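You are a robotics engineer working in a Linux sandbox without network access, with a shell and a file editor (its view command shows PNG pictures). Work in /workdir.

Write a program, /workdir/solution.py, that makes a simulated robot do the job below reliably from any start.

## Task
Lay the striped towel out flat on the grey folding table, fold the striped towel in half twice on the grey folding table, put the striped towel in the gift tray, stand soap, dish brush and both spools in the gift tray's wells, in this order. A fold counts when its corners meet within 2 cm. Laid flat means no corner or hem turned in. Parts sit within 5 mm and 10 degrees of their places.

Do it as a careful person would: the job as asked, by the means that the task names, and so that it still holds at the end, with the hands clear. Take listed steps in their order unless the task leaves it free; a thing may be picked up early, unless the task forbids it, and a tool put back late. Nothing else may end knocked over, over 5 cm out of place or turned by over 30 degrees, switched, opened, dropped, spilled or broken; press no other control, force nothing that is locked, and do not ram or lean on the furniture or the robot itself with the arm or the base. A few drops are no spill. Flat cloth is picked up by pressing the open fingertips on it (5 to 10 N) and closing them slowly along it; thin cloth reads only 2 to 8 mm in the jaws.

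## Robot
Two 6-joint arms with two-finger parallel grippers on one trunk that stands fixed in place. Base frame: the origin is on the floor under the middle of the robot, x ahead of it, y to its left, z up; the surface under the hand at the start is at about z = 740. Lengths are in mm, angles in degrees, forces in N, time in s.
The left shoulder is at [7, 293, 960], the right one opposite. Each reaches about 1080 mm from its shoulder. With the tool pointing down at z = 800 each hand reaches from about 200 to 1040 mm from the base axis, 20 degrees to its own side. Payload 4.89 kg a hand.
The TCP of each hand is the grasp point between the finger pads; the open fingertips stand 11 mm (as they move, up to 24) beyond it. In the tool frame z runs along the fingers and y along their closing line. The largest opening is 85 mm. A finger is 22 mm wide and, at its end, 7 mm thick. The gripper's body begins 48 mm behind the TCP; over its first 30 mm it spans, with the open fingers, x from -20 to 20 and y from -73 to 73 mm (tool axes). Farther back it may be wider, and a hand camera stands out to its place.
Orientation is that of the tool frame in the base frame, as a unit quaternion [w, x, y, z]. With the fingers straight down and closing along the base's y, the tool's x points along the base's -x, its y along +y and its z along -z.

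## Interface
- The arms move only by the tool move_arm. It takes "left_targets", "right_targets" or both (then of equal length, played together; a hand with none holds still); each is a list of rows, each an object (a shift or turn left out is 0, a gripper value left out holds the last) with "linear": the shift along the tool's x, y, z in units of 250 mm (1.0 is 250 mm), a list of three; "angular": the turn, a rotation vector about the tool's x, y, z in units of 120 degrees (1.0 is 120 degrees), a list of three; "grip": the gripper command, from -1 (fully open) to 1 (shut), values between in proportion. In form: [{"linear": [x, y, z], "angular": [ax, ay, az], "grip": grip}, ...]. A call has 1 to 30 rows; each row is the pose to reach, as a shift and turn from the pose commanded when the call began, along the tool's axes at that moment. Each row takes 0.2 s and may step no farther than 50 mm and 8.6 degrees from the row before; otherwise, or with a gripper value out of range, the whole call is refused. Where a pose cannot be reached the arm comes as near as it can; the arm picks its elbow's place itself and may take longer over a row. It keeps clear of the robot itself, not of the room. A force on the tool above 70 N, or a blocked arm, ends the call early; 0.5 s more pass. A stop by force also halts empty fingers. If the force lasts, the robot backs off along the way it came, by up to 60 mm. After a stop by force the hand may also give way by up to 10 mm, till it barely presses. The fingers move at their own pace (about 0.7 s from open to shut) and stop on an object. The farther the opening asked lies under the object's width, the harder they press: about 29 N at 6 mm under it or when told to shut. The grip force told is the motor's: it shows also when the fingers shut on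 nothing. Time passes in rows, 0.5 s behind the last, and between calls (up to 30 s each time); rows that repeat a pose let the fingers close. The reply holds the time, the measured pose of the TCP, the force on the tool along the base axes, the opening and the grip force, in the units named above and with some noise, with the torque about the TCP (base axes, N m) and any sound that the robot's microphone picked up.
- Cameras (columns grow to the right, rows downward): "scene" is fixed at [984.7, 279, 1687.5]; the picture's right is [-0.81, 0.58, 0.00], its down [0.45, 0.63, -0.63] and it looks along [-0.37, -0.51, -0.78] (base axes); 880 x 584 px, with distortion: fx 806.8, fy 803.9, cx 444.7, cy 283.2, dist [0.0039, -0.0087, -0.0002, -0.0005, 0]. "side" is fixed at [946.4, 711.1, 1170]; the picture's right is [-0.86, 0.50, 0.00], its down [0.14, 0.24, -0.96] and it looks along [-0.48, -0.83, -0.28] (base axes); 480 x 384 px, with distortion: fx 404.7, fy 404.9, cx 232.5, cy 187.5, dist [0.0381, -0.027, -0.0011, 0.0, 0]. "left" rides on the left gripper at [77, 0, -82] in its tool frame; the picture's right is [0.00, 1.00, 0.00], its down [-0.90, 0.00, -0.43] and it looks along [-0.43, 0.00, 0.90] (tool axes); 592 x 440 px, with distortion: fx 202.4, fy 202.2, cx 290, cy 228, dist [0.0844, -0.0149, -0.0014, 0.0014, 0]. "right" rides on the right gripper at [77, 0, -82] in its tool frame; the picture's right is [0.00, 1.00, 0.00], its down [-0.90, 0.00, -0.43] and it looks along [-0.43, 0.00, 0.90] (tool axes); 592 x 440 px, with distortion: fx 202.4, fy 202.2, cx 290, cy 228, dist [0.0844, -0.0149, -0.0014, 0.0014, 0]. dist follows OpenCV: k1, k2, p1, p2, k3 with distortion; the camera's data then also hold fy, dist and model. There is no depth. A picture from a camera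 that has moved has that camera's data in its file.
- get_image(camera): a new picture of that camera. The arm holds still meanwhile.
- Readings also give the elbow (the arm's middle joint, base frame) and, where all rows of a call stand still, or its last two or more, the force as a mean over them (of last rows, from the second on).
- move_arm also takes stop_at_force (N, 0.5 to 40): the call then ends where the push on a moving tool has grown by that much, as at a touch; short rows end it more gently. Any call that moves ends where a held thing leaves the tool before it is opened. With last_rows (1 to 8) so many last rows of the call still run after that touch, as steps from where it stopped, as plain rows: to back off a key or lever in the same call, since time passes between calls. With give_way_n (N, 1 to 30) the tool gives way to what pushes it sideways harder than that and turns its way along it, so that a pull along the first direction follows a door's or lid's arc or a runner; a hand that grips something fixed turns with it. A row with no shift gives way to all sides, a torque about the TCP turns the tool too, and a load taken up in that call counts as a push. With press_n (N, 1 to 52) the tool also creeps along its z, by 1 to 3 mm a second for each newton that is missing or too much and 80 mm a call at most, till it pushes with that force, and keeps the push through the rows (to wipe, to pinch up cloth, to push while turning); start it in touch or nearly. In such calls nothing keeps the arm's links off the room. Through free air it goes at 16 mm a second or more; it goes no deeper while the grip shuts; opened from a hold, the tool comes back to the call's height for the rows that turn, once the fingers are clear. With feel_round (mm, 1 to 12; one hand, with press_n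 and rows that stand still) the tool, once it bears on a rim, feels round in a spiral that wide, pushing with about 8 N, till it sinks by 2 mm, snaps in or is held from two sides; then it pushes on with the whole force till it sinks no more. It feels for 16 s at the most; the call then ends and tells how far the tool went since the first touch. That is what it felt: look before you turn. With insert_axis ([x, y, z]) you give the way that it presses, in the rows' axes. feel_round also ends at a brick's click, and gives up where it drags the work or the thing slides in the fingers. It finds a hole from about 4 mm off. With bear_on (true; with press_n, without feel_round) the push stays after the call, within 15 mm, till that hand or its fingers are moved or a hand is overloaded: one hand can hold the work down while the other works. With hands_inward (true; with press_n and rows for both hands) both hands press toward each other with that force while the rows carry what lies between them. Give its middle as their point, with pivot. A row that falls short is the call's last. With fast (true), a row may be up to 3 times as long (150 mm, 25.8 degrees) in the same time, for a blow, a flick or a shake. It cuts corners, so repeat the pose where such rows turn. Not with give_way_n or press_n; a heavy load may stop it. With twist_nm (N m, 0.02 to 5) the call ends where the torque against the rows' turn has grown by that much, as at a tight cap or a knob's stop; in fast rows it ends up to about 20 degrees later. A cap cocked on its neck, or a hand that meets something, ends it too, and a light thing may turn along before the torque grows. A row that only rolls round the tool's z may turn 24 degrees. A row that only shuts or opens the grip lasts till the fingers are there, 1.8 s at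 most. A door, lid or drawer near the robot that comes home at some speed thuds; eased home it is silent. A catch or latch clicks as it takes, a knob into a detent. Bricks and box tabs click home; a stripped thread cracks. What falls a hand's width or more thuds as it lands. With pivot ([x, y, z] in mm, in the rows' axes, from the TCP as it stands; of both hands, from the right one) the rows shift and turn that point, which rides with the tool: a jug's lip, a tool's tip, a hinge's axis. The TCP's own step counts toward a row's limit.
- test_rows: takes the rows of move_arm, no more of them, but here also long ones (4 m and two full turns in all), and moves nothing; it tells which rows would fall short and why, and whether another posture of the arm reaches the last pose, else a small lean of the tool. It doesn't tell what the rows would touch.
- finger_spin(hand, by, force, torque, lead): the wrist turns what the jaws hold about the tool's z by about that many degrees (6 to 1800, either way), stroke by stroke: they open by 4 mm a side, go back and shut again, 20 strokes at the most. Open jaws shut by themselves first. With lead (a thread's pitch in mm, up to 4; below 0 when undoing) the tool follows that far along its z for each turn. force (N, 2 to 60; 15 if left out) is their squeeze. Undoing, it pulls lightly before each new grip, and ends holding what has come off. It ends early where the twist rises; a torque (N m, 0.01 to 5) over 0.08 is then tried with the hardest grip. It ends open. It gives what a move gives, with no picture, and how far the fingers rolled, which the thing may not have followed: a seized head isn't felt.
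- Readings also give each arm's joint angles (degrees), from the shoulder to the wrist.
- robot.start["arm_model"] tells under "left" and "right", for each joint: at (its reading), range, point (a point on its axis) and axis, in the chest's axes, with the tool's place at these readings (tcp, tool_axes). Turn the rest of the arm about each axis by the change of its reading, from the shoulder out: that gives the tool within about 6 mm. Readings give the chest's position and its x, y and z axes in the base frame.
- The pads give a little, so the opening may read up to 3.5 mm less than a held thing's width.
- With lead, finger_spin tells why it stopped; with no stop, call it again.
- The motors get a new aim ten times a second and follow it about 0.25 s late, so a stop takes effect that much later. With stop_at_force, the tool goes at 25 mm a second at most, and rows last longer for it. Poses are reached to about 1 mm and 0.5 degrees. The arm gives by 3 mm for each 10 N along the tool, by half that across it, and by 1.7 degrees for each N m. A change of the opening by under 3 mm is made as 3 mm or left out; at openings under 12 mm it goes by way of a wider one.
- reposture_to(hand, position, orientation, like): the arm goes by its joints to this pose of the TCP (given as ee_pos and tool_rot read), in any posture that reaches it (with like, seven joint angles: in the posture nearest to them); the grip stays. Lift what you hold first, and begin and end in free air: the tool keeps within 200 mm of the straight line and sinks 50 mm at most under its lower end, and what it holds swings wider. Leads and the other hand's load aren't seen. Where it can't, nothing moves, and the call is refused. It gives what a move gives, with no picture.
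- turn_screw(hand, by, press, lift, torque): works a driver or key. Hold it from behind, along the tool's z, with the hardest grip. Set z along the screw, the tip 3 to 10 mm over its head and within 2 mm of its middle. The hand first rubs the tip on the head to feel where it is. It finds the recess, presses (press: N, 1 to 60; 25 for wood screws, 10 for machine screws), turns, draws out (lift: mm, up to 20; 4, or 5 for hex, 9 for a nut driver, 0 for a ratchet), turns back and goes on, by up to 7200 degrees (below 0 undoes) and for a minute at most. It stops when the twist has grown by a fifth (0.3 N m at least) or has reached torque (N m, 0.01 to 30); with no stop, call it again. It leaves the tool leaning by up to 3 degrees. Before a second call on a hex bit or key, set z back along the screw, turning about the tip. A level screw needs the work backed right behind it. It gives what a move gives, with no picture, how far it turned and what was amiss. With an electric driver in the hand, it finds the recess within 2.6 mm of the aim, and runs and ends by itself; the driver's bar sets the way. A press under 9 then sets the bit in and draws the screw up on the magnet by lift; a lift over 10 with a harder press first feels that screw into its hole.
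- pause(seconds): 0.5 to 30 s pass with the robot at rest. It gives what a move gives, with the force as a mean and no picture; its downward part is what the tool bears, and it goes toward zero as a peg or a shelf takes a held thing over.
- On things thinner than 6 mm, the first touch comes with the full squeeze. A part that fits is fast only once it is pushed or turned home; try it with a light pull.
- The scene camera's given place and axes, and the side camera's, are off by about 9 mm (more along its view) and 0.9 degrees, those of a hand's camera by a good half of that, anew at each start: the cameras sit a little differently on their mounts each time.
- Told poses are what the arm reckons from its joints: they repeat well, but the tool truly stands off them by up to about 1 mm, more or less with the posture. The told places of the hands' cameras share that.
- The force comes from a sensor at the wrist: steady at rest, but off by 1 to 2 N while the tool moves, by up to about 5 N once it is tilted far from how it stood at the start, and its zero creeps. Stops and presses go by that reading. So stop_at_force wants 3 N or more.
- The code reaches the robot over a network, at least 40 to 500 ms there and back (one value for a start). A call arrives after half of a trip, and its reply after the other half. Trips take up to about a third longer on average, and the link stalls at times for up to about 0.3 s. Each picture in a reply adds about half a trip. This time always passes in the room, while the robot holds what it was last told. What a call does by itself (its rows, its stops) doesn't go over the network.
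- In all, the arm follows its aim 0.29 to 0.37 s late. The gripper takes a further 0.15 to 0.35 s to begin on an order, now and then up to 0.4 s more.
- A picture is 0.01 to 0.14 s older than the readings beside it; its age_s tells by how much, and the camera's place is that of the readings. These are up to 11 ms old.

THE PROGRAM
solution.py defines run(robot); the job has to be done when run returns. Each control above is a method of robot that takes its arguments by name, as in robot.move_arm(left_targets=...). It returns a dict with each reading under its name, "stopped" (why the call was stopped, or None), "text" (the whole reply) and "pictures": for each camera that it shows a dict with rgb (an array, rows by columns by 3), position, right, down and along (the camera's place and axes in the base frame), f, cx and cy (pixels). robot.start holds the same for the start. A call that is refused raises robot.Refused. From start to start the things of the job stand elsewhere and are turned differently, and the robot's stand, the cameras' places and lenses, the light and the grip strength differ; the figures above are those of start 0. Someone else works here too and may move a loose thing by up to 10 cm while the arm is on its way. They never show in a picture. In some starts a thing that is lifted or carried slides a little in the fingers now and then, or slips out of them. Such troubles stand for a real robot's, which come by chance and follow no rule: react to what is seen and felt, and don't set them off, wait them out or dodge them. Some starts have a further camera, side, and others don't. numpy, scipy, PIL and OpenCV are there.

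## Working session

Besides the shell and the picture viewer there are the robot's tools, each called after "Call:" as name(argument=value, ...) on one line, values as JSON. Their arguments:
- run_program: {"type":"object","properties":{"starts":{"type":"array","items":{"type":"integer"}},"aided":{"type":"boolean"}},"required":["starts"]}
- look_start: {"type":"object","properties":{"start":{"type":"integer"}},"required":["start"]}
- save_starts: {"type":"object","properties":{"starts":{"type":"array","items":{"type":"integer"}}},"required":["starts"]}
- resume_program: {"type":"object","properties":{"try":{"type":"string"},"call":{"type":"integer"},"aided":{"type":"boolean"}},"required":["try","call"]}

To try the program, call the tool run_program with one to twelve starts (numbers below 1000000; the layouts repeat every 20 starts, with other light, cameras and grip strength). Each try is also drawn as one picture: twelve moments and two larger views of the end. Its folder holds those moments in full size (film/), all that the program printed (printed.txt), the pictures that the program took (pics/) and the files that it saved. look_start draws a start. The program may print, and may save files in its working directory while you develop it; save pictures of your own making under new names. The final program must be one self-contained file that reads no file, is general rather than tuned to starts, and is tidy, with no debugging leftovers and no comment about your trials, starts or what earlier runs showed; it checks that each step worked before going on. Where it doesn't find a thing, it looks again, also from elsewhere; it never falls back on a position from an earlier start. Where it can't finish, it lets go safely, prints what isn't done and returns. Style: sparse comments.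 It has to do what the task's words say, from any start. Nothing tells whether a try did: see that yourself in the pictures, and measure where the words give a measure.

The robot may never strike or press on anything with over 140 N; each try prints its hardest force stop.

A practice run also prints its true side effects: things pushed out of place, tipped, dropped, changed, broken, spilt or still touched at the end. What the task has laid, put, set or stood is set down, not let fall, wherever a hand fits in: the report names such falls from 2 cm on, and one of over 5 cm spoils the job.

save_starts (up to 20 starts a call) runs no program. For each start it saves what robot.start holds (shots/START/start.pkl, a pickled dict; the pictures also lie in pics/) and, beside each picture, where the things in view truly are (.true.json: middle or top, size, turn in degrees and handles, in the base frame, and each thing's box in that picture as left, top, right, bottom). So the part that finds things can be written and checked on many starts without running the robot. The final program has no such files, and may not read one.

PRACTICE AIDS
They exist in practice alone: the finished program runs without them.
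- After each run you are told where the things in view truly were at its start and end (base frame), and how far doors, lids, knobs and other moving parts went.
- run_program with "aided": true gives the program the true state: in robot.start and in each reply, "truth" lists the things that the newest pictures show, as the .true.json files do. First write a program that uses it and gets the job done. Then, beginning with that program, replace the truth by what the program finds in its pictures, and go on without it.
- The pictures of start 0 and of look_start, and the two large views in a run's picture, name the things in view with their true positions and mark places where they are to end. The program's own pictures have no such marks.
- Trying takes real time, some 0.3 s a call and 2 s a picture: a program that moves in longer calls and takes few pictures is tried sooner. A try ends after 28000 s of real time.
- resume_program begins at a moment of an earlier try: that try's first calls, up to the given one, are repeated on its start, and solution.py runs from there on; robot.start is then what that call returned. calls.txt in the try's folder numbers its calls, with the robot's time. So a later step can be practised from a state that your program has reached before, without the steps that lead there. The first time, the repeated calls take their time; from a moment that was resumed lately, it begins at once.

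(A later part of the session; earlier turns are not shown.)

Call:
run_program(starts=[212,213,214,215,216,217,218,219,220,221,222,223], aided=true)

```text
start 212: the program ran to its end; ended at 607 s after 310 calls; force stops 0; side effects: none; picture: runs/078_start212/film.png
truly, at the start (base frame, mm): striped towel middle [501.0, -56.0, 761.0], its own corners [[408.0, 29.0, 741.0], [539.0, 2.0, 741.0], [439.0, -143.0, 742.0], [522.0, 18.0, 744.0]], 22% lying open; grey folding table top [738.0, 53.0, 740.0], turned -90.0 degrees; gift tray top [558.0, -312.0, 745.0], turned -90.0 degrees; round soap middle [745.0, -512.0, 757.0], turned -103.0 degrees; dish brush middle [447.0, -489.0, 771.0], turned 93.0 degrees; yarn spool middle [525.0, -550.0, 765.0], turned -8.0 degrees; yarn spool middle [859.0, -541.0, 765.0], turned -146.0 degrees; gift tray middle [592.0, -312.0, 752.0], turned -90.0 degrees
truly, at the end (base frame, mm): striped towel middle [576.0, 82.0, 743.0], its own corners [[452.0, 199.0, 747.0], [458.0, -110.0, 749.0], [696.0, -32.0, 743.0], [690.0, 178.0, 750.0]], 80% lying open; grey folding table top [738.0, 53.0, 740.0], turned -90.0 degrees; gift tray top [558.0, -312.0, 745.0], turned -90.0 degrees; round soap middle [745.0, -512.0, 757.0], turned -103.0 degrees; dish brush middle [447.0, -489.0, 771.0], turned 93.0 degrees; yarn spool middle [525.0, -550.0, 765.0], turned -8.0 degrees; yarn spool middle [859.0, -541.0, 765.0], turned -146.0 degrees; gift tray middle [592.0, -312.0, 752.0], turned -90.0 degrees
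truly, parts that move: right window handle turns from 0 (shut) to 90 (open) degrees: 0 at the start, 0 to 0 on the way, 0 at the end
VARIANT 1
time cap

start 213: the program ran to its end; ended at 709 s after 352 calls; force stops 0; side effects: none; picture: runs/078_start213/film.png
truly, at the start (base frame, mm): striped towel middle [611.0, -18.0, 767.0], its own corners [[547.0, 82.0, 741.0], [664.0, 14.0, 741.0], [549.0, -84.0, 741.0], [647.0, 41.0, 747.0]], 18% lying open; grey folding table top [738.0, 3.0, 740.0], turned -90.0 degrees; gift tray top [558.0, -362.0, 745.0], turned -90.0 degrees; round soap middle [837.0, -449.0, 757.0], turned -93.0 degrees; dish brush middle [895.0, -533.0, 771.0], turned 164.0 degrees; yarn spool middle [729.0, -585.0, 765.0], turned -127.0 degrees; yarn spool middle [602.0, -597.0, 765.0], turned 14.0 degrees; gift tray middle [592.0, -362.0, 752.0], turned -90.0 degrees
truly, at the end (base frame, mm): striped towel middle [486.0, 24.0, 746.0], its own corners [[446.0, 218.0, 756.0], [623.0, -70.0, 748.0], [441.0, -195.0, 746.0], [582.0, 112.0, 741.0]], 51% lying open; grey folding table top [738.0, 3.0, 740.0], turned -90.0 degrees; gift tray top [558.0, -362.0, 745.0], turned -90.0 degrees; round soap middle [837.0, -449.0, 757.0], turned -93.0 degrees; dish brush middle [895.0, -533.0, 771.0], turned 164.0 degrees; yarn spool middle [729.0, -585.0, 765.0], turned -127.0 degrees; yarn spool middle [602.0, -597.0, 765.0], turned 14.0 degrees; gift tray middle [592.0, -362.0, 752.0], turned -90.0 degrees
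truly, parts that move: right window handle turns from 0 (shut) to 90 (open) degrees: 0 at the start, 0 to 0 on the way, 0 at the end
VARIANT 1
Setback: a layer stayed behind in the second fold.
time cap

start 214: the program ran to its end; ended at 755 s after 345 calls; force stops 0; side effects: none; picture: runs/078_start214/film.png
truly, at the start (base frame, mm): striped towel middle [521.0, 50.0, 761.0], its own corners [[480.0, 169.0, 741.0], [570.0, 93.0, 741.0], [422.0, -39.0, 757.0], [588.0, 82.0, 741.0]], 24% lying open; grey folding table top [638.0, 103.0, 740.0], turned -90.0 degrees; gift tray top [458.0, -262.0, 745.0], turned -90.0 degrees; round soap middle [609.0, -467.0, 757.0], turned 44.0 degrees; dish brush middle [699.0, -271.0, 771.0], turned 170.0 degrees; yarn spool middle [524.0, -466.0, 765.0], turned -144.0 degrees; yarn spool middle [444.0, -507.0, 765.0], turned 44.0 degrees; gift tray middle [492.0, -262.0, 752.0], turned -90.0 degrees
truly, at the end (base frame, mm): striped towel middle [459.0, -261.0, 752.0], its own corners [[404.0, -160.0, 758.0], [396.0, -170.0, 746.0], [427.0, -173.0, 758.0], [405.0, -175.0, 765.0]], 24% lying open; grey folding table top [638.0, 103.0, 740.0], turned -90.0 degrees; gift tray top [458.0, -262.0, 745.0], turned -90.0 degrees; round soap middle [609.0, -467.0, 757.0], turned 44.0 degrees; dish brush middle [699.0, -271.0, 771.0], turned 170.0 degrees; yarn spool middle [524.0, -466.0, 765.0], turned -144.0 degrees; yarn spool middle [444.0, -507.0, 765.0], turned 44.0 degrees; gift tray middle [492.0, -262.0, 752.0], turned -90.0 degrees
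VARIANT 1
331 xy 14 3d 15
374 xy 12 3d 13
OK
704 xy 92 3d 93
748 xy 31 3d 33
Setback: the towel does not lie neatly in the tray.

start 215: the program ran to its end; ended at 635 s after 321 calls; force stops 0; side effects: none; picture: runs/078_start215/film.png
truly, at the start (base frame, mm): striped towel middle [533.0, 42.0, 762.0], its own corners [[499.0, 159.0, 741.0], [579.0, 83.0, 741.0], [474.0, 18.0, 754.0], [602.0, 44.0, 741.0]], 22% lying open; grey folding table top [688.0, 103.0, 740.0], turned -90.0 degrees; gift tray top [508.0, -262.0, 745.0], turned -90.0 degrees; round soap middle [512.0, -527.0, 757.0], turned 50.0 degrees; dish brush middle [812.0, -272.0, 771.0], turned 70.0 degrees; yarn spool middle [606.0, -437.0, 765.0], turned 139.0 degrees; yarn spool middle [778.0, -389.0, 765.0], turned -159.0 degrees; gift tray middle [542.0, -262.0, 752.0], turned -90.0 degrees
truly, at the end (base frame, mm): striped towel middle [563.0, 137.0, 746.0], its own corners [[490.0, 235.0, 748.0], [494.0, 231.0, 741.0], [646.0, 164.0, 742.0], [539.0, 232.0, 764.0]], 26% lying open; grey folding table top [688.0, 103.0, 740.0], turned -90.0 degrees; gift tray top [508.0, -262.0, 745.0], turned -90.0 degrees; round soap middle [512.0, -527.0, 757.0], turned 50.0 degrees; dish brush middle [812.0, -272.0, 771.0], turned 70.0 degrees; yarn spool middle [606.0, -437.0, 765.0], turned 139.0 degrees; yarn spool middle [778.0, -389.0, 765.0], turned -159.0 degrees; gift tray middle [542.0, -262.0, 752.0], turned -90.0 degrees
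VARIANT 1
294 xy 14 3d 15
336 xy 13 3d 13
OK
Setback: a layer stayed behind in the second fold.

start 216: the program ran to its end; ended at 767 s after 477 calls; force stops 0; side effects: none; picture: runs/078_start216/film.png
truly, at the start (base frame, mm): striped towel middle [380.0, 97.0, 761.0], its own corners [[328.0, 194.0, 742.0], [419.0, 141.0, 741.0], [303.0, -19.0, 763.0], [408.0, 165.0, 758.0]], 24% lying open; grey folding table top [588.0, 103.0, 740.0], turned -90.0 degrees; gift tray top [408.0, -262.0, 745.0], turned -90.0 degrees; round soap middle [726.0, -487.0, 757.0], turned -135.0 degrees; dish brush middle [344.0, -446.0, 771.0], turned 128.0 degrees; yarn spool middle [679.0, -409.0, 765.0], turned -119.0 degrees; yarn spool middle [516.0, -478.0, 765.0], turned -159.0 degrees; gift tray middle [442.0, -262.0, 752.0], turned -90.0 degrees
truly, at the end (base frame, mm): striped towel middle [571.0, 132.0, 742.0], its own corners [[697.0, -62.0, 757.0], [703.0, 312.0, 741.0], [446.0, 330.0, 741.0], [437.0, -60.0, 741.0]], 96% lying open; grey folding table top [588.0, 103.0, 740.0], turned -90.0 degrees; gift tray top [408.0, -262.0, 745.0], turned -90.0 degrees; round soap middle [726.0, -487.0, 757.0], turned -135.0 degrees; dish brush middle [344.0, -446.0, 771.0], turned 128.0 degrees; yarn spool middle [679.0, -409.0, 765.0], turned -119.0 degrees; yarn spool middle [516.0, -478.0, 765.0], turned -159.0 degrees; yellow baby jumper middle [778.0, 479.0, 765.0], its own corners (two of the hem, then the upper outer ends) [[736.0, 550.0, 742.0], [843.0, 369.0, 745.0], [829.0, 508.0, 744.0], [820.0, 507.0, 741.0]], the middle of its top edge [815.0, 536.0, 755.0], 21% lying open; gift tray middle [442.0, -262.0, 752.0], turned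 -90.0 degrees
VARIANT 0
238 xy 31 3d 36
Setback: the towel's corners do not meet.
time cap

start 217: the program ran to its end; ended at 708 s after 377 calls; force stops 0; side effects: none; picture: runs/078_start217/film.png
truly, at the start (base frame, mm): striped towel middle [540.0, 113.0, 763.0], its own corners [[469.0, 184.0, 741.0], [582.0, 148.0, 741.0], [451.0, 70.0, 743.0], [585.0, 175.0, 741.0]], 22% lying open; grey folding table top [688.0, 103.0, 740.0], turned -90.0 degrees; gift tray top [508.0, -262.0, 745.0], turned -90.0 degrees; round soap middle [803.0, -474.0, 757.0], turned 96.0 degrees; dish brush middle [398.0, -433.0, 771.0], turned -113.0 degrees; yarn spool middle [434.0, -534.0, 765.0], turned -162.0 degrees; yarn spool middle [574.0, -428.0, 765.0], turned -30.0 degrees; gift tray middle [542.0, -262.0, 752.0], turned -90.0 degrees
truly, at the end (base frame, mm): striped towel middle [579.0, 126.0, 745.0], its own corners [[515.0, 220.0, 751.0], [568.0, 167.0, 765.0], [517.0, 198.0, 741.0], [516.0, 224.0, 744.0]], 25% lying open; grey folding table top [688.0, 103.0, 740.0], turned -90.0 degrees; gift tray top [508.0, -262.0, 745.0], turned -90.0 degrees; round soap middle [803.0, -474.0, 757.0], turned 96.0 degrees; dish brush middle [398.0, -433.0, 771.0], turned -113.0 degrees; yarn spool middle [434.0, -534.0, 765.0], turned -162.0 degrees; yarn spool middle [574.0, -428.0, 765.0], turned -30.0 degrees; gift tray middle [542.0, -262.0, 752.0], turned -90.0 degrees
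VARIANT 0
410 xy 20 3d 20
450 xy 20 3d 20
OK
704 xy 77 3d 80
Setback: the towel's corners do not meet.

start 218: the program ran to its end; ended at 903 s after 416 calls; force stops 0; side effects: none; picture: runs/078_start218/film.png
truly, at the start (base frame, mm): striped towel middle [563.0, 39.0, 761.0], its own corners [[527.0, 159.0, 741.0], [626.0, 87.0, 741.0], [493.0, 8.0, 746.0], [642.0, 60.0, 745.0]], 23% lying open; grey folding table top [738.0, 53.0, 740.0], turned -90.0 degrees; gift tray top [558.0, -312.0, 745.0], turned -90.0 degrees; round soap middle [610.0, -581.0, 757.0], turned 8.0 degrees; dish brush middle [551.0, -494.0, 771.0], turned -170.0 degrees; yarn spool middle [421.0, -390.0, 765.0], turned -70.0 degrees; yarn spool middle [763.0, -531.0, 765.0], turned 59.0 degrees; gift tray middle [592.0, -312.0, 752.0], turned -90.0 degrees
truly, at the end (base frame, mm): striped towel middle [576.0, 76.0, 746.0], its own corners [[515.0, 173.0, 741.0], [512.0, 171.0, 749.0], [514.0, 166.0, 754.0], [528.0, 167.0, 751.0]], 23% lying open; grey folding table top [738.0, 53.0, 740.0], turned -90.0 degrees; gift tray top [558.0, -312.0, 745.0], turned -90.0 degrees; round soap middle [610.0, -581.0, 757.0], turned 8.0 degrees; dish brush middle [551.0, -494.0, 771.0], turned -170.0 degrees; yarn spool middle [421.0, -390.0, 765.0], turned -70.0 degrees; yarn spool middle [763.0, -531.0, 765.0], turned 59.0 degrees; gift tray middle [592.0, -312.0, 752.0], turned -90.0 degrees
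VARIANT 0
321 xy 33 3d 34
Setback: the towel's corners do not meet.
897 xy 16 3d 17
Setback: the towel's corners do not meet.

start 219: the program ran to its end; ended at 697 s after 343 calls; force stops 0; side effects: none; picture: runs/078_start219/film.png
truly, at the start (base frame, mm): striped towel middle [452.0, 37.0, 768.0], its own corners [[454.0, 162.0, 741.0], [524.0, 59.0, 741.0], [373.0, 9.0, 742.0], [501.0, 83.0, 768.0]], 19% lying open; grey folding table top [638.0, 53.0, 740.0], turned -90.0 degrees; gift tray top [458.0, -312.0, 745.0], turned -90.0 degrees; round soap middle [720.0, -322.0, 757.0], turned 5.0 degrees; dish brush middle [431.0, -585.0, 771.0], turned -59.0 degrees; yarn spool middle [496.0, -473.0, 765.0], turned -112.0 degrees; yarn spool middle [581.0, -494.0, 765.0], turned 9.0 degrees; gift tray middle [492.0, -312.0, 752.0], turned -90.0 degrees
truly, at the end (base frame, mm): striped towel middle [617.0, 68.0, 743.0], its own corners [[506.0, -136.0, 741.0], [503.0, 258.0, 749.0], [683.0, 252.0, 745.0], [678.0, -79.0, 748.0]], 79% lying open; grey folding table top [638.0, 53.0, 740.0], turned -90.0 degrees; gift tray top [458.0, -312.0, 745.0], turned -90.0 degrees; round soap middle [720.0, -322.0, 757.0], turned 5.0 degrees; dish brush middle [431.0, -585.0, 771.0], turned -59.0 degrees; yarn spool middle [496.0, -473.0, 765.0], turned -112.0 degrees; yarn spool middle [581.0, -494.0, 765.0], turned 9.0 degrees; yellow baby jumper middle [828.0, 429.0, 765.0], its own corners (two of the hem, then the upper outer ends) [[786.0, 500.0, 742.0], [893.0, 319.0, 745.0], [879.0, 458.0, 744.0], [870.0, 457.0, 741.0]], the middle of its top edge [865.0, 486.0, 755.0], 21% lying open; gift tray middle [492.0, -312.0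, 752.0], turned -90.0 degrees
VARIANT 1
311 xy 45 3d 48
Setback: the towel's corners do not meet.
time cap

start 220: the program ran to its end; ended at 676 s after 336 calls; force stops 0; side effects: none; picture: runs/078_start220/film.png
truly, at the start (base frame, mm): striped towel middle [558.0, -14.0, 760.0], its own corners [[542.0, 93.0, 741.0], [626.0, -5.0, 741.0], [462.0, -39.0, 741.0], [627.0, 32.0, 744.0]], 19% lying open; grey folding table top [688.0, 53.0, 740.0], turned -90.0 degrees; gift tray top [508.0, -312.0, 745.0], turned -90.0 degrees; round soap middle [530.0, -500.0, 757.0], turned -119.0 degrees; dish brush middle [845.0, -483.0, 771.0], turned 74.0 degrees; yarn spool middle [667.0, -540.0, 765.0], turned -45.0 degrees; yarn spool middle [865.0, -356.0, 765.0], turned -21.0 degrees; gift tray middle [542.0, -312.0, 752.0], turned -90.0 degrees
truly, at the end (base frame, mm): striped towel middle [571.0, 87.0, 744.0], its own corners [[700.0, 181.0, 742.0], [703.0, 179.0, 741.0], [438.0, 158.0, 741.0], [446.0, 177.0, 763.0]], 47% lying open; grey folding table top [688.0, 53.0, 740.0], turned -90.0 degrees; gift tray top [508.0, -312.0, 745.0], turned -90.0 degrees; round soap middle [530.0, -500.0, 757.0], turned -119.0 degrees; dish brush middle [845.0, -483.0, 771.0], turned 74.0 degrees; yarn spool middle [667.0, -540.0, 765.0], turned -45.0 degrees; yarn spool middle [865.0, -356.0, 765.0], turned -21.0 degrees; gift tray middle [542.0, -312.0, 752.0], turned -90.0 degrees
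VARIANT 0
428 xy 20 3d 20
469 xy 16 3d 16
OK
Setback: the corners do not meet after the first fold.

start 221: the program ran to its end; ended at 696 s after 369 calls; force stops 0; side effects: none; picture: runs/078_start221/film.png
truly, at the start (base frame, mm): striped towel middle [583.0, 37.0, 765.0], its own corners [[544.0, 165.0, 741.0], [637.0, 73.0, 741.0], [491.0, -15.0, 760.0], [664.0, 56.0, 741.0]], 21% lying open; grey folding table top [738.0, 103.0, 740.0], turned -90.0 degrees; gift tray top [558.0, -262.0, 745.0], turned -90.0 degrees; round soap middle [782.0, -385.0, 757.0], turned -3.0 degrees; dish brush middle [697.0, -489.0, 771.0], turned 167.0 degrees; yarn spool middle [509.0, -518.0, 765.0], turned 41.0 degrees; yarn spool middle [568.0, -480.0, 765.0], turned 11.0 degrees; gift tray middle [592.0, -262.0, 752.0], turned -90.0 degrees
truly, at the end (base frame, mm): striped towel middle [567.0, 124.0, 745.0], its own corners [[511.0, 220.0, 749.0], [496.0, 217.0, 743.0], [497.0, 211.0, 742.0], [490.0, 202.0, 741.0]], 25% lying open; grey folding table top [738.0, 103.0, 740.0], turned -90.0 degrees; gift tray top [558.0, -262.0, 745.0], turned -90.0 degrees; round soap middle [782.0, -385.0, 757.0], turned -3.0 degrees; dish brush middle [697.0, -489.0, 771.0], turned 167.0 degrees; yarn spool middle [509.0, -518.0, 765.0], turned 41.0 degrees; yarn spool middle [568.0, -480.0, 765.0], turned 11.0 degrees; gift tray middle [592.0, -262.0, 752.0], turned -90.0 degrees
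VARIANT 0
Setback: a layer stayed behind in the second fold.
Setback: a move ended early (fell short).
691 xy 28 3d 29
Setback: the towel's corners do not meet.

start 222: the program ran to its end; ended at 671 s after 286 calls; force stops 0; side effects: none; picture: runs/078_start222/film.png
truly, at the start (base frame, mm): striped towel middle [537.0, 15.0, 762.0], its own corners [[460.0, 127.0, 741.0], [566.0, 61.0, 741.0], [478.0, -38.0, 756.0], [626.0, 54.0, 742.0]], 22% lying open; grey folding table top [688.0, 53.0, 740.0], turned -90.0 degrees; gift tray top [508.0, -312.0, 745.0], turned -90.0 degrees; round soap middle [749.0, -568.0, 757.0], turned 105.0 degrees; dish brush middle [601.0, -586.0, 771.0], turned -84.0 degrees; yarn spool middle [527.0, -500.0, 765.0], turned -33.0 degrees; yarn spool middle [894.0, -323.0, 765.0], turned -30.0 degrees; gift tray middle [542.0, -312.0, 752.0], turned -90.0 degrees
truly, at the end (base frame, mm): striped towel middle [568.0, 76.0, 742.0], its own corners [[693.0, 272.0, 748.0], [676.0, -69.0, 741.0], [444.0, -117.0, 743.0], [438.0, 265.0, 741.0]], 94% lying open; grey folding table top [688.0, 53.0, 740.0], turned -90.0 degrees; gift tray top [508.0, -312.0, 745.0], turned -90.0 degrees; round soap middle [749.0, -568.0, 757.0], turned 105.0 degrees; dish brush middle [601.0, -586.0, 771.0], turned -84.0 degrees; yarn spool middle [527.0, -500.0, 765.0], turned -33.0 degrees; yarn spool middle [894.0, -323.0, 765.0], turned -30.0 degrees; gift tray middle [542.0, -312.0, 752.0], turned -90.0 degrees
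VARIANT 1
331 xy 23 3d 23
376 xy 16 3d 17
OK
time cap

start 223: the program ran to its end; ended at 655 s after 299 calls; force stops 0; side effects: none; picture: runs/078_start223/film.png
truly, at the start (base frame, mm): striped towel middle [665.0, 2.0, 764.0], its own corners [[622.0, 120.0, 741.0], [712.0, 42.0, 741.0], [582.0, -105.0, 763.0], [713.0, 42.0, 743.0]], 25% lying open; grey folding table top [788.0, 103.0, 740.0], turned -90.0 degrees; gift tray top [608.0, -262.0, 745.0], turned -90.0 degrees; round soap middle [809.0, -458.0, 757.0], turned 72.0 degrees; dish brush middle [586.0, -489.0, 771.0], turned -163.0 degrees; yarn spool middle [507.0, -483.0, 765.0], turned -162.0 degrees; yarn spool middle [728.0, -487.0, 765.0], turned -148.0 degrees; gift tray middle [642.0, -262.0, 752.0], turned -90.0 degrees
truly, at the end (base frame, mm): striped towel middle [636.0, 144.0, 744.0], its own corners [[510.0, -40.0, 741.0], [488.0, 277.0, 741.0], [723.0, 250.0, 743.0], [768.0, -31.0, 752.0]], 79% lying open; grey folding table top [788.0, 103.0, 740.0], turned -90.0 degrees; gift tray top [608.0, -262.0, 745.0], turned -90.0 degrees; round soap middle [809.0, -458.0, 757.0], turned 72.0 degrees; dish brush middle [586.0, -489.0, 771.0], turned -163.0 degrees; yarn spool middle [507.0, -483.0, 765.0], turned -162.0 degrees; yarn spool middle [728.0, -487.0, 765.0], turned -148.0 degrees; gift tray middle [642.0, -262.0, 752.0], turned -90.0 degrees
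VARIANT 0
348 xy 6 3d 12
391 xy 17 3d 18
OK
time cap
```

```bash
cd /workdir; python3 dev/f5.py 078 | cut -c1-220; grep -h VARIANT runs/078_*/printed.txt | tr '\n' ' '
```

```text
213 288 F1 [[6,1],[7,-1]] true [7,0] [4,-1] P [3.1,4] [7,-23,-24] P [11.2,4] [10,-26,-33] fl [9.6,4] zB 1 
      land [[[-1,0.86],[-9,0.94]],[189,150]] [[6,0,1],[160,-80,1],[59,-2,8]] 
214 266 F1 [[5,4],[2,-4]] true [-1,-4] [-1,-3] P [4,4.8] [7,-24,-27] fl [2.4,4.4] zB 55 
      land [[[1,0.92],[1,0.95]],[192,122]] [[-2,-4,2],[60,-23,37],[42,0,18]] 
       0.96 [193.5 122.6] [-0.4 13.6] [[1,-4,2],[14,-3,9],[0,-2,8]] 
       0.96 [193.9 124.7] [ 0.7 12.7] [[1,-3,7],[12,-3,14],[0,-1,13]] bay depth 16 
214 639 F1 [[-1,1],[-1,-1]] true [0,-29] [5,3] P [4,3.6] [6,-22,-21] fl [2.4,3.6] zB 12 
      land [[[6,0.72],[-1,0.93]],[194,120]] [[-1,-29,1],[83,-31,12],[49,-13,26]] 
       0.88 [195.2 120.5] [1.8 5.1] [[-1,-33,1],[86,-33,15],[-2,-10,15]] 
       0.55 [194 119.8] [10.5 7.7] [[-8,-10,6],[23,-13,18],[1,-15,25]] 
215 234 F1 [[7,3],[-5,-3]] true [1,4] [-1,-2] P [6,6.8] [5,-23,-23] fl [4.8,3.6] zB 64 
      land [[[5,0.92],[-1,0.9]],[195,120]] [[1,4,1],[57,4,15],[48,6,16]] 
       0.97 [199.2 124 ] [-0.5 13.1] [[-2,1,2],[9,8,9],[-4,4,6]] 
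       0.96 [196 123] [ 0.1 11.9] [[-1,1,7],[9,7,13],[-3,2,12]] bay depth 16 
215 604 F1 [[-0,2],[1,-2]] true [5,-3] [6,0] P [5.2,4] [6,-25,-23] fl [2.4,4] zB 1 
      land [[[-5,0.82],[-5,0.93]],[191,146]] [[4,-4,1],[156,-71,2],[49,-3,24]] 
216 181 F1 [[5,10],[2,-10]] true [6,-1] [8,-27] P [9.4,6.6] [7,-24,-26] fl [9.4,3.8] zB 43 
      land [[[-8,0.46],[-12,0.65]],[191,105]] [[8,1,1],[79,-33,10],[68,-2,13]] 
       0.79 [194.1 125.5] [30 13.6] [[1,-6,1],[1,-31,19],[-14,-5,4]] 
217 352 F1 [[8,0],[-1,-0]] true [2,-3] [5,-2] P [4.8,7.3] [10,-25,-24] fl [2.8,6.4] zB 64 
      land [[[-18,0.92],[-16,0.79]],[191,99]] [[2,-2,1],[70,-2,12],[47,0,18]] 
       0.93 [196 113.4] [ 2.1 10.7] [[-1,-5,1],[-2,-4,11],[-17,-10,4]] 
       0.96 [195.1 113.5] [0.4 7.8] [[1,-5,6],[-3,-5,17],[-15,-13,10]] bay depth 16 
217 646 F1 [[-6,4],[-12,-4]] true [-3,-25] [20,54] P [4.8,4.5] [8,-33,-10] fl [2.8,4.5] zB 71 
      land [[[2,0.95],[-2,0.96]],[192,119]] [[1,-24,1],[41,3,23],[65,-52,16]] 
       0.80 [190.4 127.3] [ 0.2 -24.3] [[1,-26,1],[-1,-4,11],[52,-57,25]] 
218 259 F1 [[5,-2],[-1,2]] true [-6,-4] [-6,-2] P [9,3.9] [8,-24,-30] fl [8.6,3.5] zB 66 
      land [[[3,0.94],[-6,0.92]],[194,123]] [[-6,-4,1],[55,-3,16],[43,2,13]] 
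       none [196 141] [[-7,-2,1],[25,7,7],[-1,-1,4]] 
218 817 F1 [[1,-3],[7,3]] true [0,-2] [2,-3] P [3.5,3.9] [11,-34,-38] P [5.9,3.9] [16,-36,-39] fl [3.5,3.9] zB 64 
      land [[[-3,0.7],[-22,0.84]],[189,110]] [[0,-2,1],[80,-11,9],[58,1,10]] 
       0.64 [194.7 116.9] [29.8 10.4] [[3,2,1],[16,-4,11],[2,-5,14]] 
219 240 F1 [[5,3],[-0,-3]] true [2,5] [-2,-7] P [3.5,5.2] [6,-24,-25] P [5.2,5.2] [6,-35,-36] fl [4.5,3.5] zB 73 
      land [[[14,0.9],[1,0.93]],[196,136]] [[5,7,1],[49,2,19],[49,7,20]] 
       0.68 [199.9 136.9] [ -0.5 -20.9] [[9,10,2],[43,12,19],[9,10,4]] 
220 366 F1 [[8,3],[4,-3]] true [0,0] [5,2] P [4.1,3.1] [9,-20,-26] fl [3.6,3.1] zB 55 
      land [[[-31,0.76],[-8,0.97]],[190,97]] [[0,1,1],[68,0,15],[37,1,18]] 
       0.98 [192.2 117 ] [-0.8 10.5] [[0,-3,1],[-5,1,8],[-19,-5,4]] 
       0.96 [192.5 120.6] [-0.8 10.1] [[-8,-2,6],[-3,2,14],[-16,-3,9]] bay depth 13 
220 670 F1 [[-1,-2],[-15,2]] true [-8,-19] [3,-2] 
221 236 F1 [[2,0],[8,-0]] true [4,1] [2,-5] P [3.1,3.7] [11,-28,-28] P [11.2,3.7] [13,-31,-30] fl [9.3,3.1] zB 1 
      land [[[-7,0.93],[3,0.57]],[188,166]] [[2,1,1],[177,-62,1],[68,-3,7]] 
221 635 F1 [[6,7],[4,-7]] true [10,-2] [3,-7] P [9.6,8.4] [6,-22,-27] fl [9.3,8.1] zB 52 
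      land [[[13,0.57],[24,0.57]],[190,109]] [[10,1,1],[77,2,10],[70,5,12]] 
       0.96 [201.3 130.2] [-1.1 17 ] [[-7,-9,1],[14,9,9],[-1,6,3]] 
222 255 F1 [[9,5],[-0,-5]] true [5,-1] [8,1] P [2.3,4.6] [8,-24,-22] P [5.3,3.4] [9,-27,-32] fl [4.6,3.4] zB 64 
      land [[[3,0.94],[-10,0.95]],[191,117]] [[5,-1,2],[66,2,10],[55,5,15]] 
       0.97 [195.4 119.2] [-0.5 15.3] [[2,-2,3],[21,9,5],[6,7,4]] 
       0.98 [195.1 117.2] [-0.6 10.6] [[2,-2,8],[13,10,12],[1,5,12]] bay depth 17 
223 288 F1 [[3,3],[0,-3]] true [2,-2] [6,-1] P [9,3.5] [9,-23,-27] fl [7.7,3.5] zB 53 
      land [[[-24,0.78],[-24,0.76]],[192,105]] [[1,-1,1],[75,-5,11],[61,-3,13]] 
       0.88 [189.4 113.1] [1.2 3.4] [[0,-2,1],[3,-5,12],[-2,-2,5]] 
       0.92 [194.4 116.1] [-0.2 9.9] [[-1,-2,6],[14,4,15],[-2,-2,8]] bay depth 6 
VARIANT 1 VARIANT 1 VARIANT 1 VARIANT 1 VARIANT 0 VARIANT 0 VARIANT 0 VARIANT 1 VARIANT 0 VARIANT 0 VARIANT 1 VARIANT 0 
```

```bash
cd /workdir && cat dev/fl.py | head -30; python3 dev/fl.py 078 | cut -c1-420
```

```text
import sys,re,glob,numpy as np
# compact flatten history: true hem lengths and widths at each look
for run in sys.argv[1:]:
  for d in sorted(glob.glob('/workdir/runs/%s*'%run)):
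    out=[]
    for l in open(d+'/log.txt'):
        m=re.match(r'TOWEL (\d+)s (\w+) (.*?) ?(\[\[\d+, -?\d+, \d+\].*?\]\]) open ([\d.]+)',l)
        if not m: continue
        t,tag,rest,C,op=m.groups(); C=np.array(eval(C)); L=lambda i,j:int(np.linalg.norm(C[i]-C[j]))
        if tag=='flatten': out.append('|%s A%s'%(t,rest.split()[1][1:]))
        elif tag=='span': out.append(rest)
        elif tag=='pair': out.append('p'+('U' if rest.endswith('1') and 'under 1' in rest else '')+('0' if 'side 0' in rest else ''))
        elif tag=='trailing': out.append('hang')
        elif tag=='smooth': out.append('s%d'%(rest.split('whole')[1].count(',')+1))
        elif tag=='edges': out.append('FLAT%s'%t)
        elif tag=='unfold': out.append(('\n    U' if 'first' in rest else '')+rest.split()[-1])
        elif tag=='setback': out.append('X')
    print(d.split('start')[-1],' '.join(out))
212 |38 A.23 hang 307 |103 A.55 p 243 |139 A.88 p 243 |174 A.88 p 228 |211 A.89 pU 244 |242 A.71 p 241 |277 A.84 p 256 |311 A.87 pU 286 |352 A.70 hang 316 |413 A.38 hang 365 |475 A.36 hang 359 |536 A.68 p 243 |574 A.90 p 244
213 |32 A.20 hang 402 |101 A.55 p 271 |140 A.95 s3 p 286 |193 A.99 s4 s4 s4 FLAT236 X 
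    U6.5 |391 A.21 hang |443 A.28 hang 242 |508 A.43 hang 191 |577 A.42 hang 253 |641 A.71 hang 352
214 |34 A.25 hang 372 |109 A.55 p 285 |149 A.98 s3 s4 s4 s4 FLAT214 
    U2.4 6.0 331 |482 A.61 p 264 |518 A.60 p 306 |558 A.00 s4 s4 FLAT586 X
215 |32 A.23 hang 368 |96 A.51 p 290 |133 A.95 s3 s4 s4 FLAT180 
    U2.4 2.4 328 |431 A.00 s3 s4 s4 s4 FLAT493 p 286 |535 A.01 s4 FLAT548 X
216 |32 A.24 hang 316 |94 A.02 s4 s4 s4 FLAT134 X 
    U0.0 
    U2.1 2.4 285 |319 A.00 s3 s4 s4 s4 p 285 |412 A.00 s4 s4 s4 p 271 |487 A.99 s4 s4 s4 s4 s4 p 286 |594 A.00 s4 s4 s4 p 271 |666 A.00 s4 s4 s4 pU 285 |733 A.81 p 271
217 |29 A.23 hang 418 |90 A.43 hang 396 |154 A.62 p 242 |188 A.75 p 285 |220 A.00 s3 s4 s4 s4 s4 FLAT297 
    U2.5 2.0 343 |543 A.97 s4 s4 s4 s4 FLAT603 X
218 |43 A.24 hang 378 |116 A.55 p 286 |159 A.99 s4 s4 FLAT201 X 
    U4.7 1.6 210 |397 A.47 hang 297 |475 A.88 s3 p 273 |540 A.93 s4 s4 s4 s4 s4 pU 256 |676 A.80 p 285 |722 A.02 s4 s4 FLAT761 X
219 |42 A.19 hang 379 |106 A.53 p 272 |143 A.97 s4 s4 s4 FLAT188 X 
    U1.5 |366 A.17 hang 232 |430 A.30 hang 412 |499 A.49 hang 289 |565 A.91 s3 p 242 |612 A.93 s4 s4 s4 s4 pU 285
220 |38 A.21 hang 240 |103 A.48 hang 388 |172 A.42 p 272 |212 A.80 p 286 |254 A.00 s4 s4 s4 s4 FLAT315 
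    U2.4 1.7 342 |574 A.00 s4 s4 s4 FLAT617 X
221 |28 A.22 hang 363 |91 A.43 p 246 |124 A.73 p 286 |157 A.99 s4 s4 FLAT186 X 
    U0.0 
    U0.0 |323 A.29 hang 213 |383 A.55 p X |415 A.54 hang 390 |478 A.52 p 285 |520 A.91 s3 p 286 |564 A.99 s4 s4 FLAT588 X
222 |36 A.23 hang 346 |109 A.54 p 286 |149 A.78 p 285 |186 A.01 s4 FLAT199 
    U2.3 3.4 187 |482 A.46 hang 402 |554 A.61 hang 341 |626 A.54 p 258
223 |31 A.27 hang 305 |97 A.49 hang 414 |166 A.63 p 301 |204 A.00 s4 s4 FLAT233 
    U2.9 9.0 |478 A.28 hang |517 A.25 hang 330 |583 A.39 p 216 |619 A.79 p 200
```

```bash
cd /workdir && ls -t dev | head -70 | tr '\n' ' '; echo; ls runs | sed 's/_start.*//' | uniq -c | awk '{printf "%s:%s ", $2, $1}'; echo; cat dev/x2.py | cut -c1-220
```

```text
var e22.py debug.py e26.py f8.py t27.py f7.py fl.py f6.py f5.py t26.py e25.py e24.py f4.py f3.py f2.py f1.py t25.py e23.py ed.py e21.py lg.sh e20.py x2.py t24.py t23.py sn.py e19.py s19.py e18.py t22.py xs.py t21.py e17.py e16.py e15.py build.sh lint.py e14.py pz.py lv.py tt.py p6.py t20.py t19.py t18.py t17.py e13.py p5.py p2.py p4.py p3.py p1.py tl.sh t15b.py t16.py e12.py t15.py stack.py e11.py t14.py t13.py e10.py t12.py e9.py e8.py t11.py close019.pkl t10.py e7.py 
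002:1 003:3 004:3 005:2 006:1 007:1 008:1 009:1 010:1 011:1 012:1 013:1 014:1 015:12 016:12 017:8 018:8 019:12 020:1 021:1 022:1 023:1 024:1 025:1 026:1 027:1 028:1 029:1 030:1 031:10 032:1 033:1 034:1 035:1 036:1 037:1 038:1 039:1 040:1 041:1 042:12 043:12 044:12 045:1 046:1 047:1 048:1 049:1 050:1 051:12 052:1 053:1 054:1 055:1 056:1 057:1 058:1 059:1 060:1 061:1 062:1 063:1 064:1 065:1 066:1 067:1 068:1 069:1 070:1 071:1 072:12 073:1 074:1 075:1 076:12 077:1 078:12 
class Lab:
    """fold-2 experiments from a resumed state"""
    pics = False
    def __init__(s, robot, run="044"):
        s.job, s.rig = resumed(robot, run); s.t0 = time.time()
        s.rig.move({"left": moved(s.rig.aim["left"])})
        C = tw(s.rig); c = true(s.rig, "striped towel", "corners")[0][:, :2].mean(0)
        s.pack = s.job.see_pack(c, TABLE + 5); s.label()
    def label(s):
        C = tw(s.rig, "F1"); top = (0, 3) if C[[0, 3], 2].sum() > C[[1, 2], 2].sum() else (1, 2); low = (1, 2) if top == (0, 3) else (0, 3)
        near = lambda p: sorted(p, key=lambda i: C[i, 0])
        s.order = [near(top)[0], near(low)[0], near(low)[1], near(top)[1]]  # OB IB IT OT
        s.last = C[s.order]
    def show(s, tag, delta=False):
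        C = tw(s.rig, tag)[s.order]
        D = C - s.last if delta else C - np.r_[C[:, :2].mean(0), C[:, 2].min()]
        d = C[:, None] - C
        say("%-9s" % tag, D.round().astype(int).tolist().__repr__().replace(" ", ""), "" if delta else "xy %.0f 3d %.0f" % (np.linalg.norm(d[..., :2], axis=2).max(), np.linalg.norm(d, axis=2).max()),
            "top %.0f" % (true(s.rig, "striped towel", "top_z")[0] - 740), "w", *[round(s.rig.width(h), 1) for h in HANDS])
        s.last = C
        if s.pics and not delta or tag == "pinched" and s.pics: cv2.imwrite("x_%s.png" % tag, bgr(s.rig.look("left").rgb))
        return C
    def fold2(s, opening=66, force=12, to=0, stages=1, inset=22, far=170, bias=3, slant=0, lean=40, drag=55, splay=0):
        job, rig, pack = s.job, s.rig, s.pack
        places = [pack.at(u, pack.extent(1, u).mean() + bias + k * slant / 2) for u, k in ((pack.high[0] - inset, 1), (pack.high[0] - far, -1))]
        half, toward, centre = WIDE / 2 + 7, -X[:2], vec(max(job.middle[0], 600), job.middle[1])
        hold = {h: pose(at_height(p, TABLE + 40), wrap(2 * bearing(pack.along)) / 2, opening=opening) for h, p in zip(HANDS, places)}
        best = None
        for turns in product((0, -180, 180), repeat=2):
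            H = {h: p + pose(0 * Z, t, (0, 0), 0) for (h, p), t in zip(hold.items(), turns)}
            path = job.lay_path(H, centre + (half / 2 - 7) * toward, toward, half - opening / 2 + 5, drag, lean)
            H, *path = [{h: p + pose(0 * Z, 0, (0, SIDE[h] * splay), 0) for h, p in leg.items()} for leg in (H, *path)]
            path.append({h: moved(p, -45 * axes_of(p)[:, 2]) for h, p in path[-1].items()})
            room = rig.clearance(H, *path, skip=1, enough=3)
            room = min(room, 12) + 5 * (abs(wrap(H['left'][3] + 90)) < 20)
            if best is None or room > best[0] + 3: best = room, H, path
        room, hold, path = best
        say("room %.0f" % room)
        rig.travel(**{h: moved(p, 50 * Z, opening) for h, p in hold.items()})
        if stages > 1:
            job.pinch({h: (p, (0, 0)) for h, p in hold.items()}, force, True)
            rig.move({h: moved(rig.aim[h], 3 * Z, 80) for h in HANDS})
        job.pinch({h: (p, (0, 0)) for h, p in hold.items()}, force, True); s.show("pinched", True)
        rig.move(*path[:2], pace=25, hold=6); s.show("hanging")
        if lean > 45:
            rig.move(*path[2:-3], {h: p + pose(0 * Z, 0, 0.9 * (40 - lean) * toward, 0) for h, p in path[-3].items()}, {h: p + pose(0 * Z, 0, (40 - lean) * toward, 0) for h, p in path[-2].items()}, pace=22); s.show("laid
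        rig.move(*(path[-2:-1] if lean > 45 else path[2:-1]), pace=22); s.show("laid")
        rig.grip(left=24, right=24); rig.move(path[-1], pace=15); job.put_down(); s.show("F2")
    def rub(s, hand, xy, shift, force, opening=0, yaw=0, tag=""):
        rig = s.rig
        p = pose(at_height(xy, TABLE + tip_reach(opening) + 12), yaw, opening=opening)
        rig.must({hand: moved(p, 40 * Z, opening)}, {hand: p}, pace=30)
        rig.move({hand: p}, hold=int(6 + 22 / force), press_n=force)
        z = rig.at(hand)[2] - tip_reach(opening) - TABLE
        rig.move({hand: moved(rig.aim[hand], at_height(shift, 0))}, pace=4, hold=2, press_n=force)
        f = rig.force(hand)
        rig.move({hand: moved(rig.aim[hand], 40 * Z)})
        s.show("rub %s %s %.1fN z%.1f f%s" % (tag, shift, force, z, f), True)
def dart(job, ring, opening, inset=12, force=8):
    rig = job.rig
    a, b = sorted(ring, key=lambda p: p[1])[:2]; d = unit(b - a); inward = unit(ring.mean(0) - (a + b) / 2)
    p = pose(at_height((a + b) / 2 + inset * inward, TABLE + 40), wrap(2 * (bearing(d) - 90 - 90)) / 2 + 90, opening=opening)
    C = tw(rig); rig.travel(right=moved(p, 40 * Z, opening))
    job.pinch({"right": (p, (0, 0))}, force); D = tw(rig); w = rig.width("right")
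    rig.move({"right": moved(rig.aim["right"], 3 * Z)}); rig.grip(right=24); rig.move({"right": moved(rig.aim["right"], 70 * Z)}); E = tw(rig)
    i = np.argsort(C[:, 1])[:2]; i = i[np.argsort(C[i, 0])]
    say("dart w%.1f" % w, (D - C)[i].round().tolist(), "after", (E - C)[i].round().tolist(), "top", true(rig, "striped towel", "top_z")[0] - 740)
def f1show(rig, flat):
    C = tw(rig, "F1"); top = (0, 3) if flat[0, 1] > flat[1, 1] else (1, 2); low = (1, 2) if top == (0, 3) else (0, 3)
    t, l = (sorted(p, key=lambda i: flat[i, 0]) for p in (top, low))
    say("F1 du", (C[t, 1] - C[l, 1]).round(), "top longer", ((C[t, 0] - C[l, 0]) * (-1, 1)).round(), "z", (C[t, 2] - 741).round(), (C[l, 2] - 741).round(), "top", true(rig, "striped towel", "top_z")[0] - 740)
    return [t[0], l[0], l[1], t[1]]
def zig(s, w=60, force=10, margin=12, press=5, inset=22, far=170, arc=48, short=0, hover=0):
    job, rig, pack = s.job, s.rig, s.pack
    C0 = s.last.copy(); hem = min(C0[2:, :2] @ pack.across)
    places = [pack.at(pack.high[0] - k, hem - margin - w / 2) for k in (inset, far)]
    yaw = wrap(2 * bearing(pack.along)) / 2
    hold = {h: pose(at_height(p, TABLE + 40), (yaw % 180) - 180 * (h == "left"), opening=w) for h, p in zip(HANDS, places)}
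    offset = (C0[2:, :2].mean(0) - places[0]) @ np.c_[pack.across, pack.along]
    free = WIDE - margin - w
    path = job.lay_path(hold, vec(690 - free, job.middle[1]), -X[:2], free + 5, 55, 0)
    path[-1] = moved_all(path[-1], 12 * Z)
    log("room", rig.clearance(hold, *path, skip=1), hold)
    rig.travel(**{h: moved(p, 50 * Z, w) for h, p in hold.items()})
    job.pinch({h: (p, (0, 0)) for h, p in hold.items()}, force, True); s.show("pinched", True)
    rig.move(*path[:2], pace=25, hold=4); s.show("hanging")
    rig.move(*path[2:], pace=22); s.show("laid")
    rig.move(moved_all({h: rig.aim[h] for h in HANDS}, vec(45, 0, arc - 22)), pace=12); C = s.show("mid")
    if s.pics: cv2.imwrite("x_mid_r.png", bgr(rig.look("right").rgb))
    goal = C[:2, :2].mean(0) - offset - (w / 2 + short, 0)
    by = goal - rig.aim["left"][:2]
    end = {h: pose(at_height(rig.aim[h][:2] + by, TABLE + 25 + 8), rig.aim[h][3]) for h in HANDS}
    rig.move(moved_all(end, vec(-22, 0, arc - 14)), moved_all(end, vec(-6, 0, 14)), end, pace=10); s.show("down")
    if press: rig.move({h: moved(rig.aim[h]) for h in HANDS}, hold=5, press_n=press)
    rig.move(*({h: moved(rig.aim[h], vec(k / 2, 0, tip_reach(k) - tip_reach(0) + hover), k) for h in HANDS} for k in np.linspace(16, w, 5)), **({"press_n": press} if press else {})); s.show("opened")
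    rig.move({h: moved(rig.aim[h], 90 * Z) for h in HANDS}); s.show("F2")
Lab.zig = zig
def side(s, name="x_side.png"):
    c = s.last[:, :2].mean(0)
    v = s.rig.look_at(vec(c[0] - 60, c[1], 745), [("left", d, -90, (0, k)) for d in (125, 140) for k in (35, 25, 10)])
    if v: cv2.imwrite(name, bgr(v.rgb))
Lab.side = side
def grab(s, opening=65, force=10, inset=22, far=170, bias=-0.5):
    job, rig, pack = s.job, s.rig, s.pack
    places = [pack.at(u, pack.extent(1, u).mean() + bias) for u in (pack.high[0] - inset, pack.high[0] - far)]
    yaw = wrap(2 * bearing(pack.along)) / 2
    s.hold = {h: pose(at_height(p, TABLE + 40), (yaw % 180) - 180 * (h == "left"), opening=opening) for h, p in zip(HANDS, places)}
    rig.travel(**{h: moved(p, 50 * Z, opening) for h, p in s.hold.items()})
    job.pinch({h: (p, (0, 0)) for h, p in s.hold.items()}, force, True); s.show("pinched", True)
def relay(s, first, last=40, sign=-1, drag=55, side=0, hang=False, pace=22, spread=0):
    """lift and lay again; leans are toward the way of the drag"""
    job, rig = s.job, s.rig; y = job.middle[1]; half = (s.hold["left"][1] - s.hold["right"][1]) / 2 + spread
    end = 600 + sign * 62 - (30 if sign > 0 else 0)
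    def at(back, height, lean, dy=0):
        tip = vec(end - sign * back, y + dy, TABLE + height); axis = vec(sign * np.sin(np.radians(lean)), 0, np.cos(np.radians(lean)))
        return {h: pose(tip + 25 * axis + SIDE[h] * half * Y, -90 * SIDE[h], (sign * lean, 0)) for h in HANDS}
    L = 108; now = rig.aim["left"]
    up = {h: pose(at_height(rig.aim[h][:2] + (np.sign(s.last[:, 0].mean() - now[0]) * 70 if now[2] < 800 and abs(now[3+1]) > 5 else 0, 0), TABLE + L + 50), rig.aim[h][3]) for h in HANDS}
    rig.move(up, at(L + drag + 20, L + 25, first, -side), pace=25, hold=5)
    if hang: s.show("hang %d" % first)
    rig.move(at(L + drag - 55, L - 20, first, -side * 0.6), at(20, 30, last), at(0, 14, last), pace=pace); s.show("lay %d %d %d s%d" % (sign, first, last, side))
def release(s):
    rig = s.rig
    rig.grip(left=24, right=24); rig.move({h: moved(rig.aim[h], -45 * axes_of(rig.aim[h])[:, 2]) for h in HANDS}, pace=15); s.job.put_down(); s.show("F2")
Lab.grab, Lab.relay, Lab.release = grab, relay, release
SNAPS = []
def snap(s, tag, cam="scene", half=150):
    p = s.rig.robot.get_image(camera=cam)["pictures"][cam]
    c = at_height(s.focus, 770) - p["position"]; d = [c @ p[k] for k in ("right", "down", "along")]
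    u, v, r = p["cx"] + p["f"] * d[0] / d[2], p["cy"] + p["f"] * d[1] / d[2], p["f"] * half / d[2]
    k = 190 / r / 1.25
    im = cv2.warpAffine(bgr(np.asarray(p["rgb"])), np.array([[k, 0, 190 - k * u], [0, k, 150 - k * v]]), (380, 300), flags=cv2.INTER_CUBIC)
    keep(im, tag)
def keep(im, tag):
    cv2.putText(im, tag, (4, 14), 0, 0.5, (0, 0, 255), 1, cv2.LINE_AA); SNAPS.append(im)
    L = SNAPS + [0 * im] * (-len(SNAPS) % 4)
    cv2.imwrite("snaps.png", np.vstack([np.hstack(L[i:i + 4]) for i in range(0, len(L), 4)]))
def topview(s, tag, dist=280, hand="left"):
    v = s.rig.look_at(at_height(s.focus, 745), [(hand, dist, 0, (0, 0))])
    g = Grid(s.focus, vec(149.5, 189.5), 1.0); im = bgr(v.sample(v.rgb, g.points(747))[0])
    for k, p in enumerate(tw(s.rig)[s.order]): cv2.circle(im, px(g, p), 3, (0, 0, 255), 1); cv2.putText(im, str(k), tuple(np.add(px(g, p), (5, -3)).tolist()), 0, 0.35, (0, 0, 255))
    keep(im, tag); return v
Lab.snap, Lab.top = snap, topview
```

```bash
cd /workdir && for s in 214 217 220 216; do grep -h "TOWEL" runs/078_start$s/log.txt | grep -E "edges|fold1" | sed -E 's/edges \[[^]]*\] \[[^]]*\]/edges/; s/size.*under \[\[[^]]*\], \[[^]]*\]\]//' | cut -c1-140; done; grep -n "fell short" -A1 runs/078_start221/log.txt | cut -c1-400
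```

```text
TOWEL 214s edges [[687, 322, 741], [694, -72, 742], [428, -74, 741], [425, 319, 751]] open 0.98 top 751.0 sides [394. 266. 393. 262.] diag [
TOWEL 266s fold1  [[754, 233, 743], [753, 230, 741], [487, 229, 742], [488, 233, 751]] open 0.51 top 753.0 sides [  4. 266.  10. 266.] diag 
TOWEL 586s edges [[417, 303, 742], [412, -86, 750], [677, -90, 745], [676, 299, 741]] open 0.99 top 753.0 sides [389. 265. 389. 259.] diag [
TOWEL 639s fold1  [[491, 229, 741], [491, 200, 741], [754, 230, 741], [749, 227, 744]] open 0.49 top 757.0 sides [ 29. 265.   7. 258.] diag 
TOWEL 297s edges [[430, 324, 746], [439, -68, 749], [699, -64, 744], [692, 325, 741]] open 0.98 top 750.0 sides [392. 260. 389. 262.] diag [
TOWEL 352s fold1  [[485, 233, 749], [487, 230, 741], [752, 228, 741], [747, 230, 741]] open 0.5 top 752.0 sides [  9. 265.   5. 262.] diag [
TOWEL 603s edges [[661, 335, 741], [699, -55, 741], [435, -80, 749], [397, 311, 745]] open 0.99 top 752.0 sides [392. 265. 393. 265.] diag [
TOWEL 646s fold1  [[751, 225, 741], [731, 171, 741], [488, 205, 741], [491, 230, 744]] open 0.48 top 765.0 sides [ 58. 245.  25. 260.] diag 
TOWEL 315s edges [[416, 268, 744], [427, -124, 745], [691, -120, 742], [679, 274, 741]] open 0.99 top 749.0 sides [392. 264. 394. 263.] diag
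TOWEL 366s fold1  [[441, 182, 750], [441, 182, 741], [707, 180, 741], [702, 178, 744]] open 0.5 top 750.0 sides [  9. 266.   6. 261.] diag [
TOWEL 617s edges [[678, 254, 741], [699, -141, 741], [432, -148, 749], [421, 242, 747]] open 0.99 top 750.0 sides [396. 267. 390. 257.] diag
TOWEL 670s fold1  [[700, 181, 742], [703, 179, 741], [438, 158, 741], [446, 177, 763]] open 0.47 top 765.0 sides [  4. 266.  30. 255.] diag 
TOWEL 134s edges [[678, -37, 741], [669, 360, 741], [406, 357, 741], [415, -36, 742]] open 0.99 top 749.0 sides [397. 263. 393. 263.] diag [
TOWEL 181s fold1  [[758, 204, 741], [750, 231, 741], [489, 232, 742], [495, 231, 741]] open 0.51 top 756.0 sides [ 28. 261.   6. 264.] diag 
252:  [403.9|3.0s] {} fell short l p[ 614.   238.6 1011.8] y0 l[-1. -1.] f[ 0.2 -1.4 -0.2] w85.2 r p[ 628.9    7.5 1008.6] y-1 l[2. 1.] f[ 0.3  0.4 -0.3] w85.2
253-SHORT clock: 403.9
--
257:TOWEL 404s setback a move ended early (fell short) [[506, 7, 744], [665, 114, 741], [580, 360, 741], [571, 186, 741]] open 0.52 top 771.0 sides [192. 260. 174. 190.] diag [361. 118.]
258-  [404.8|0.6s] {} None l p[ 613.8  238.8 1011.7] y0 l[-1. -1.] f[ 0.3 -0.8 -0.2] w85.2 r p[ 628.6    6.6 1008.2] y-1 l[2. 1.] f[ 0.1  0.1 -0.3] w85.2
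```

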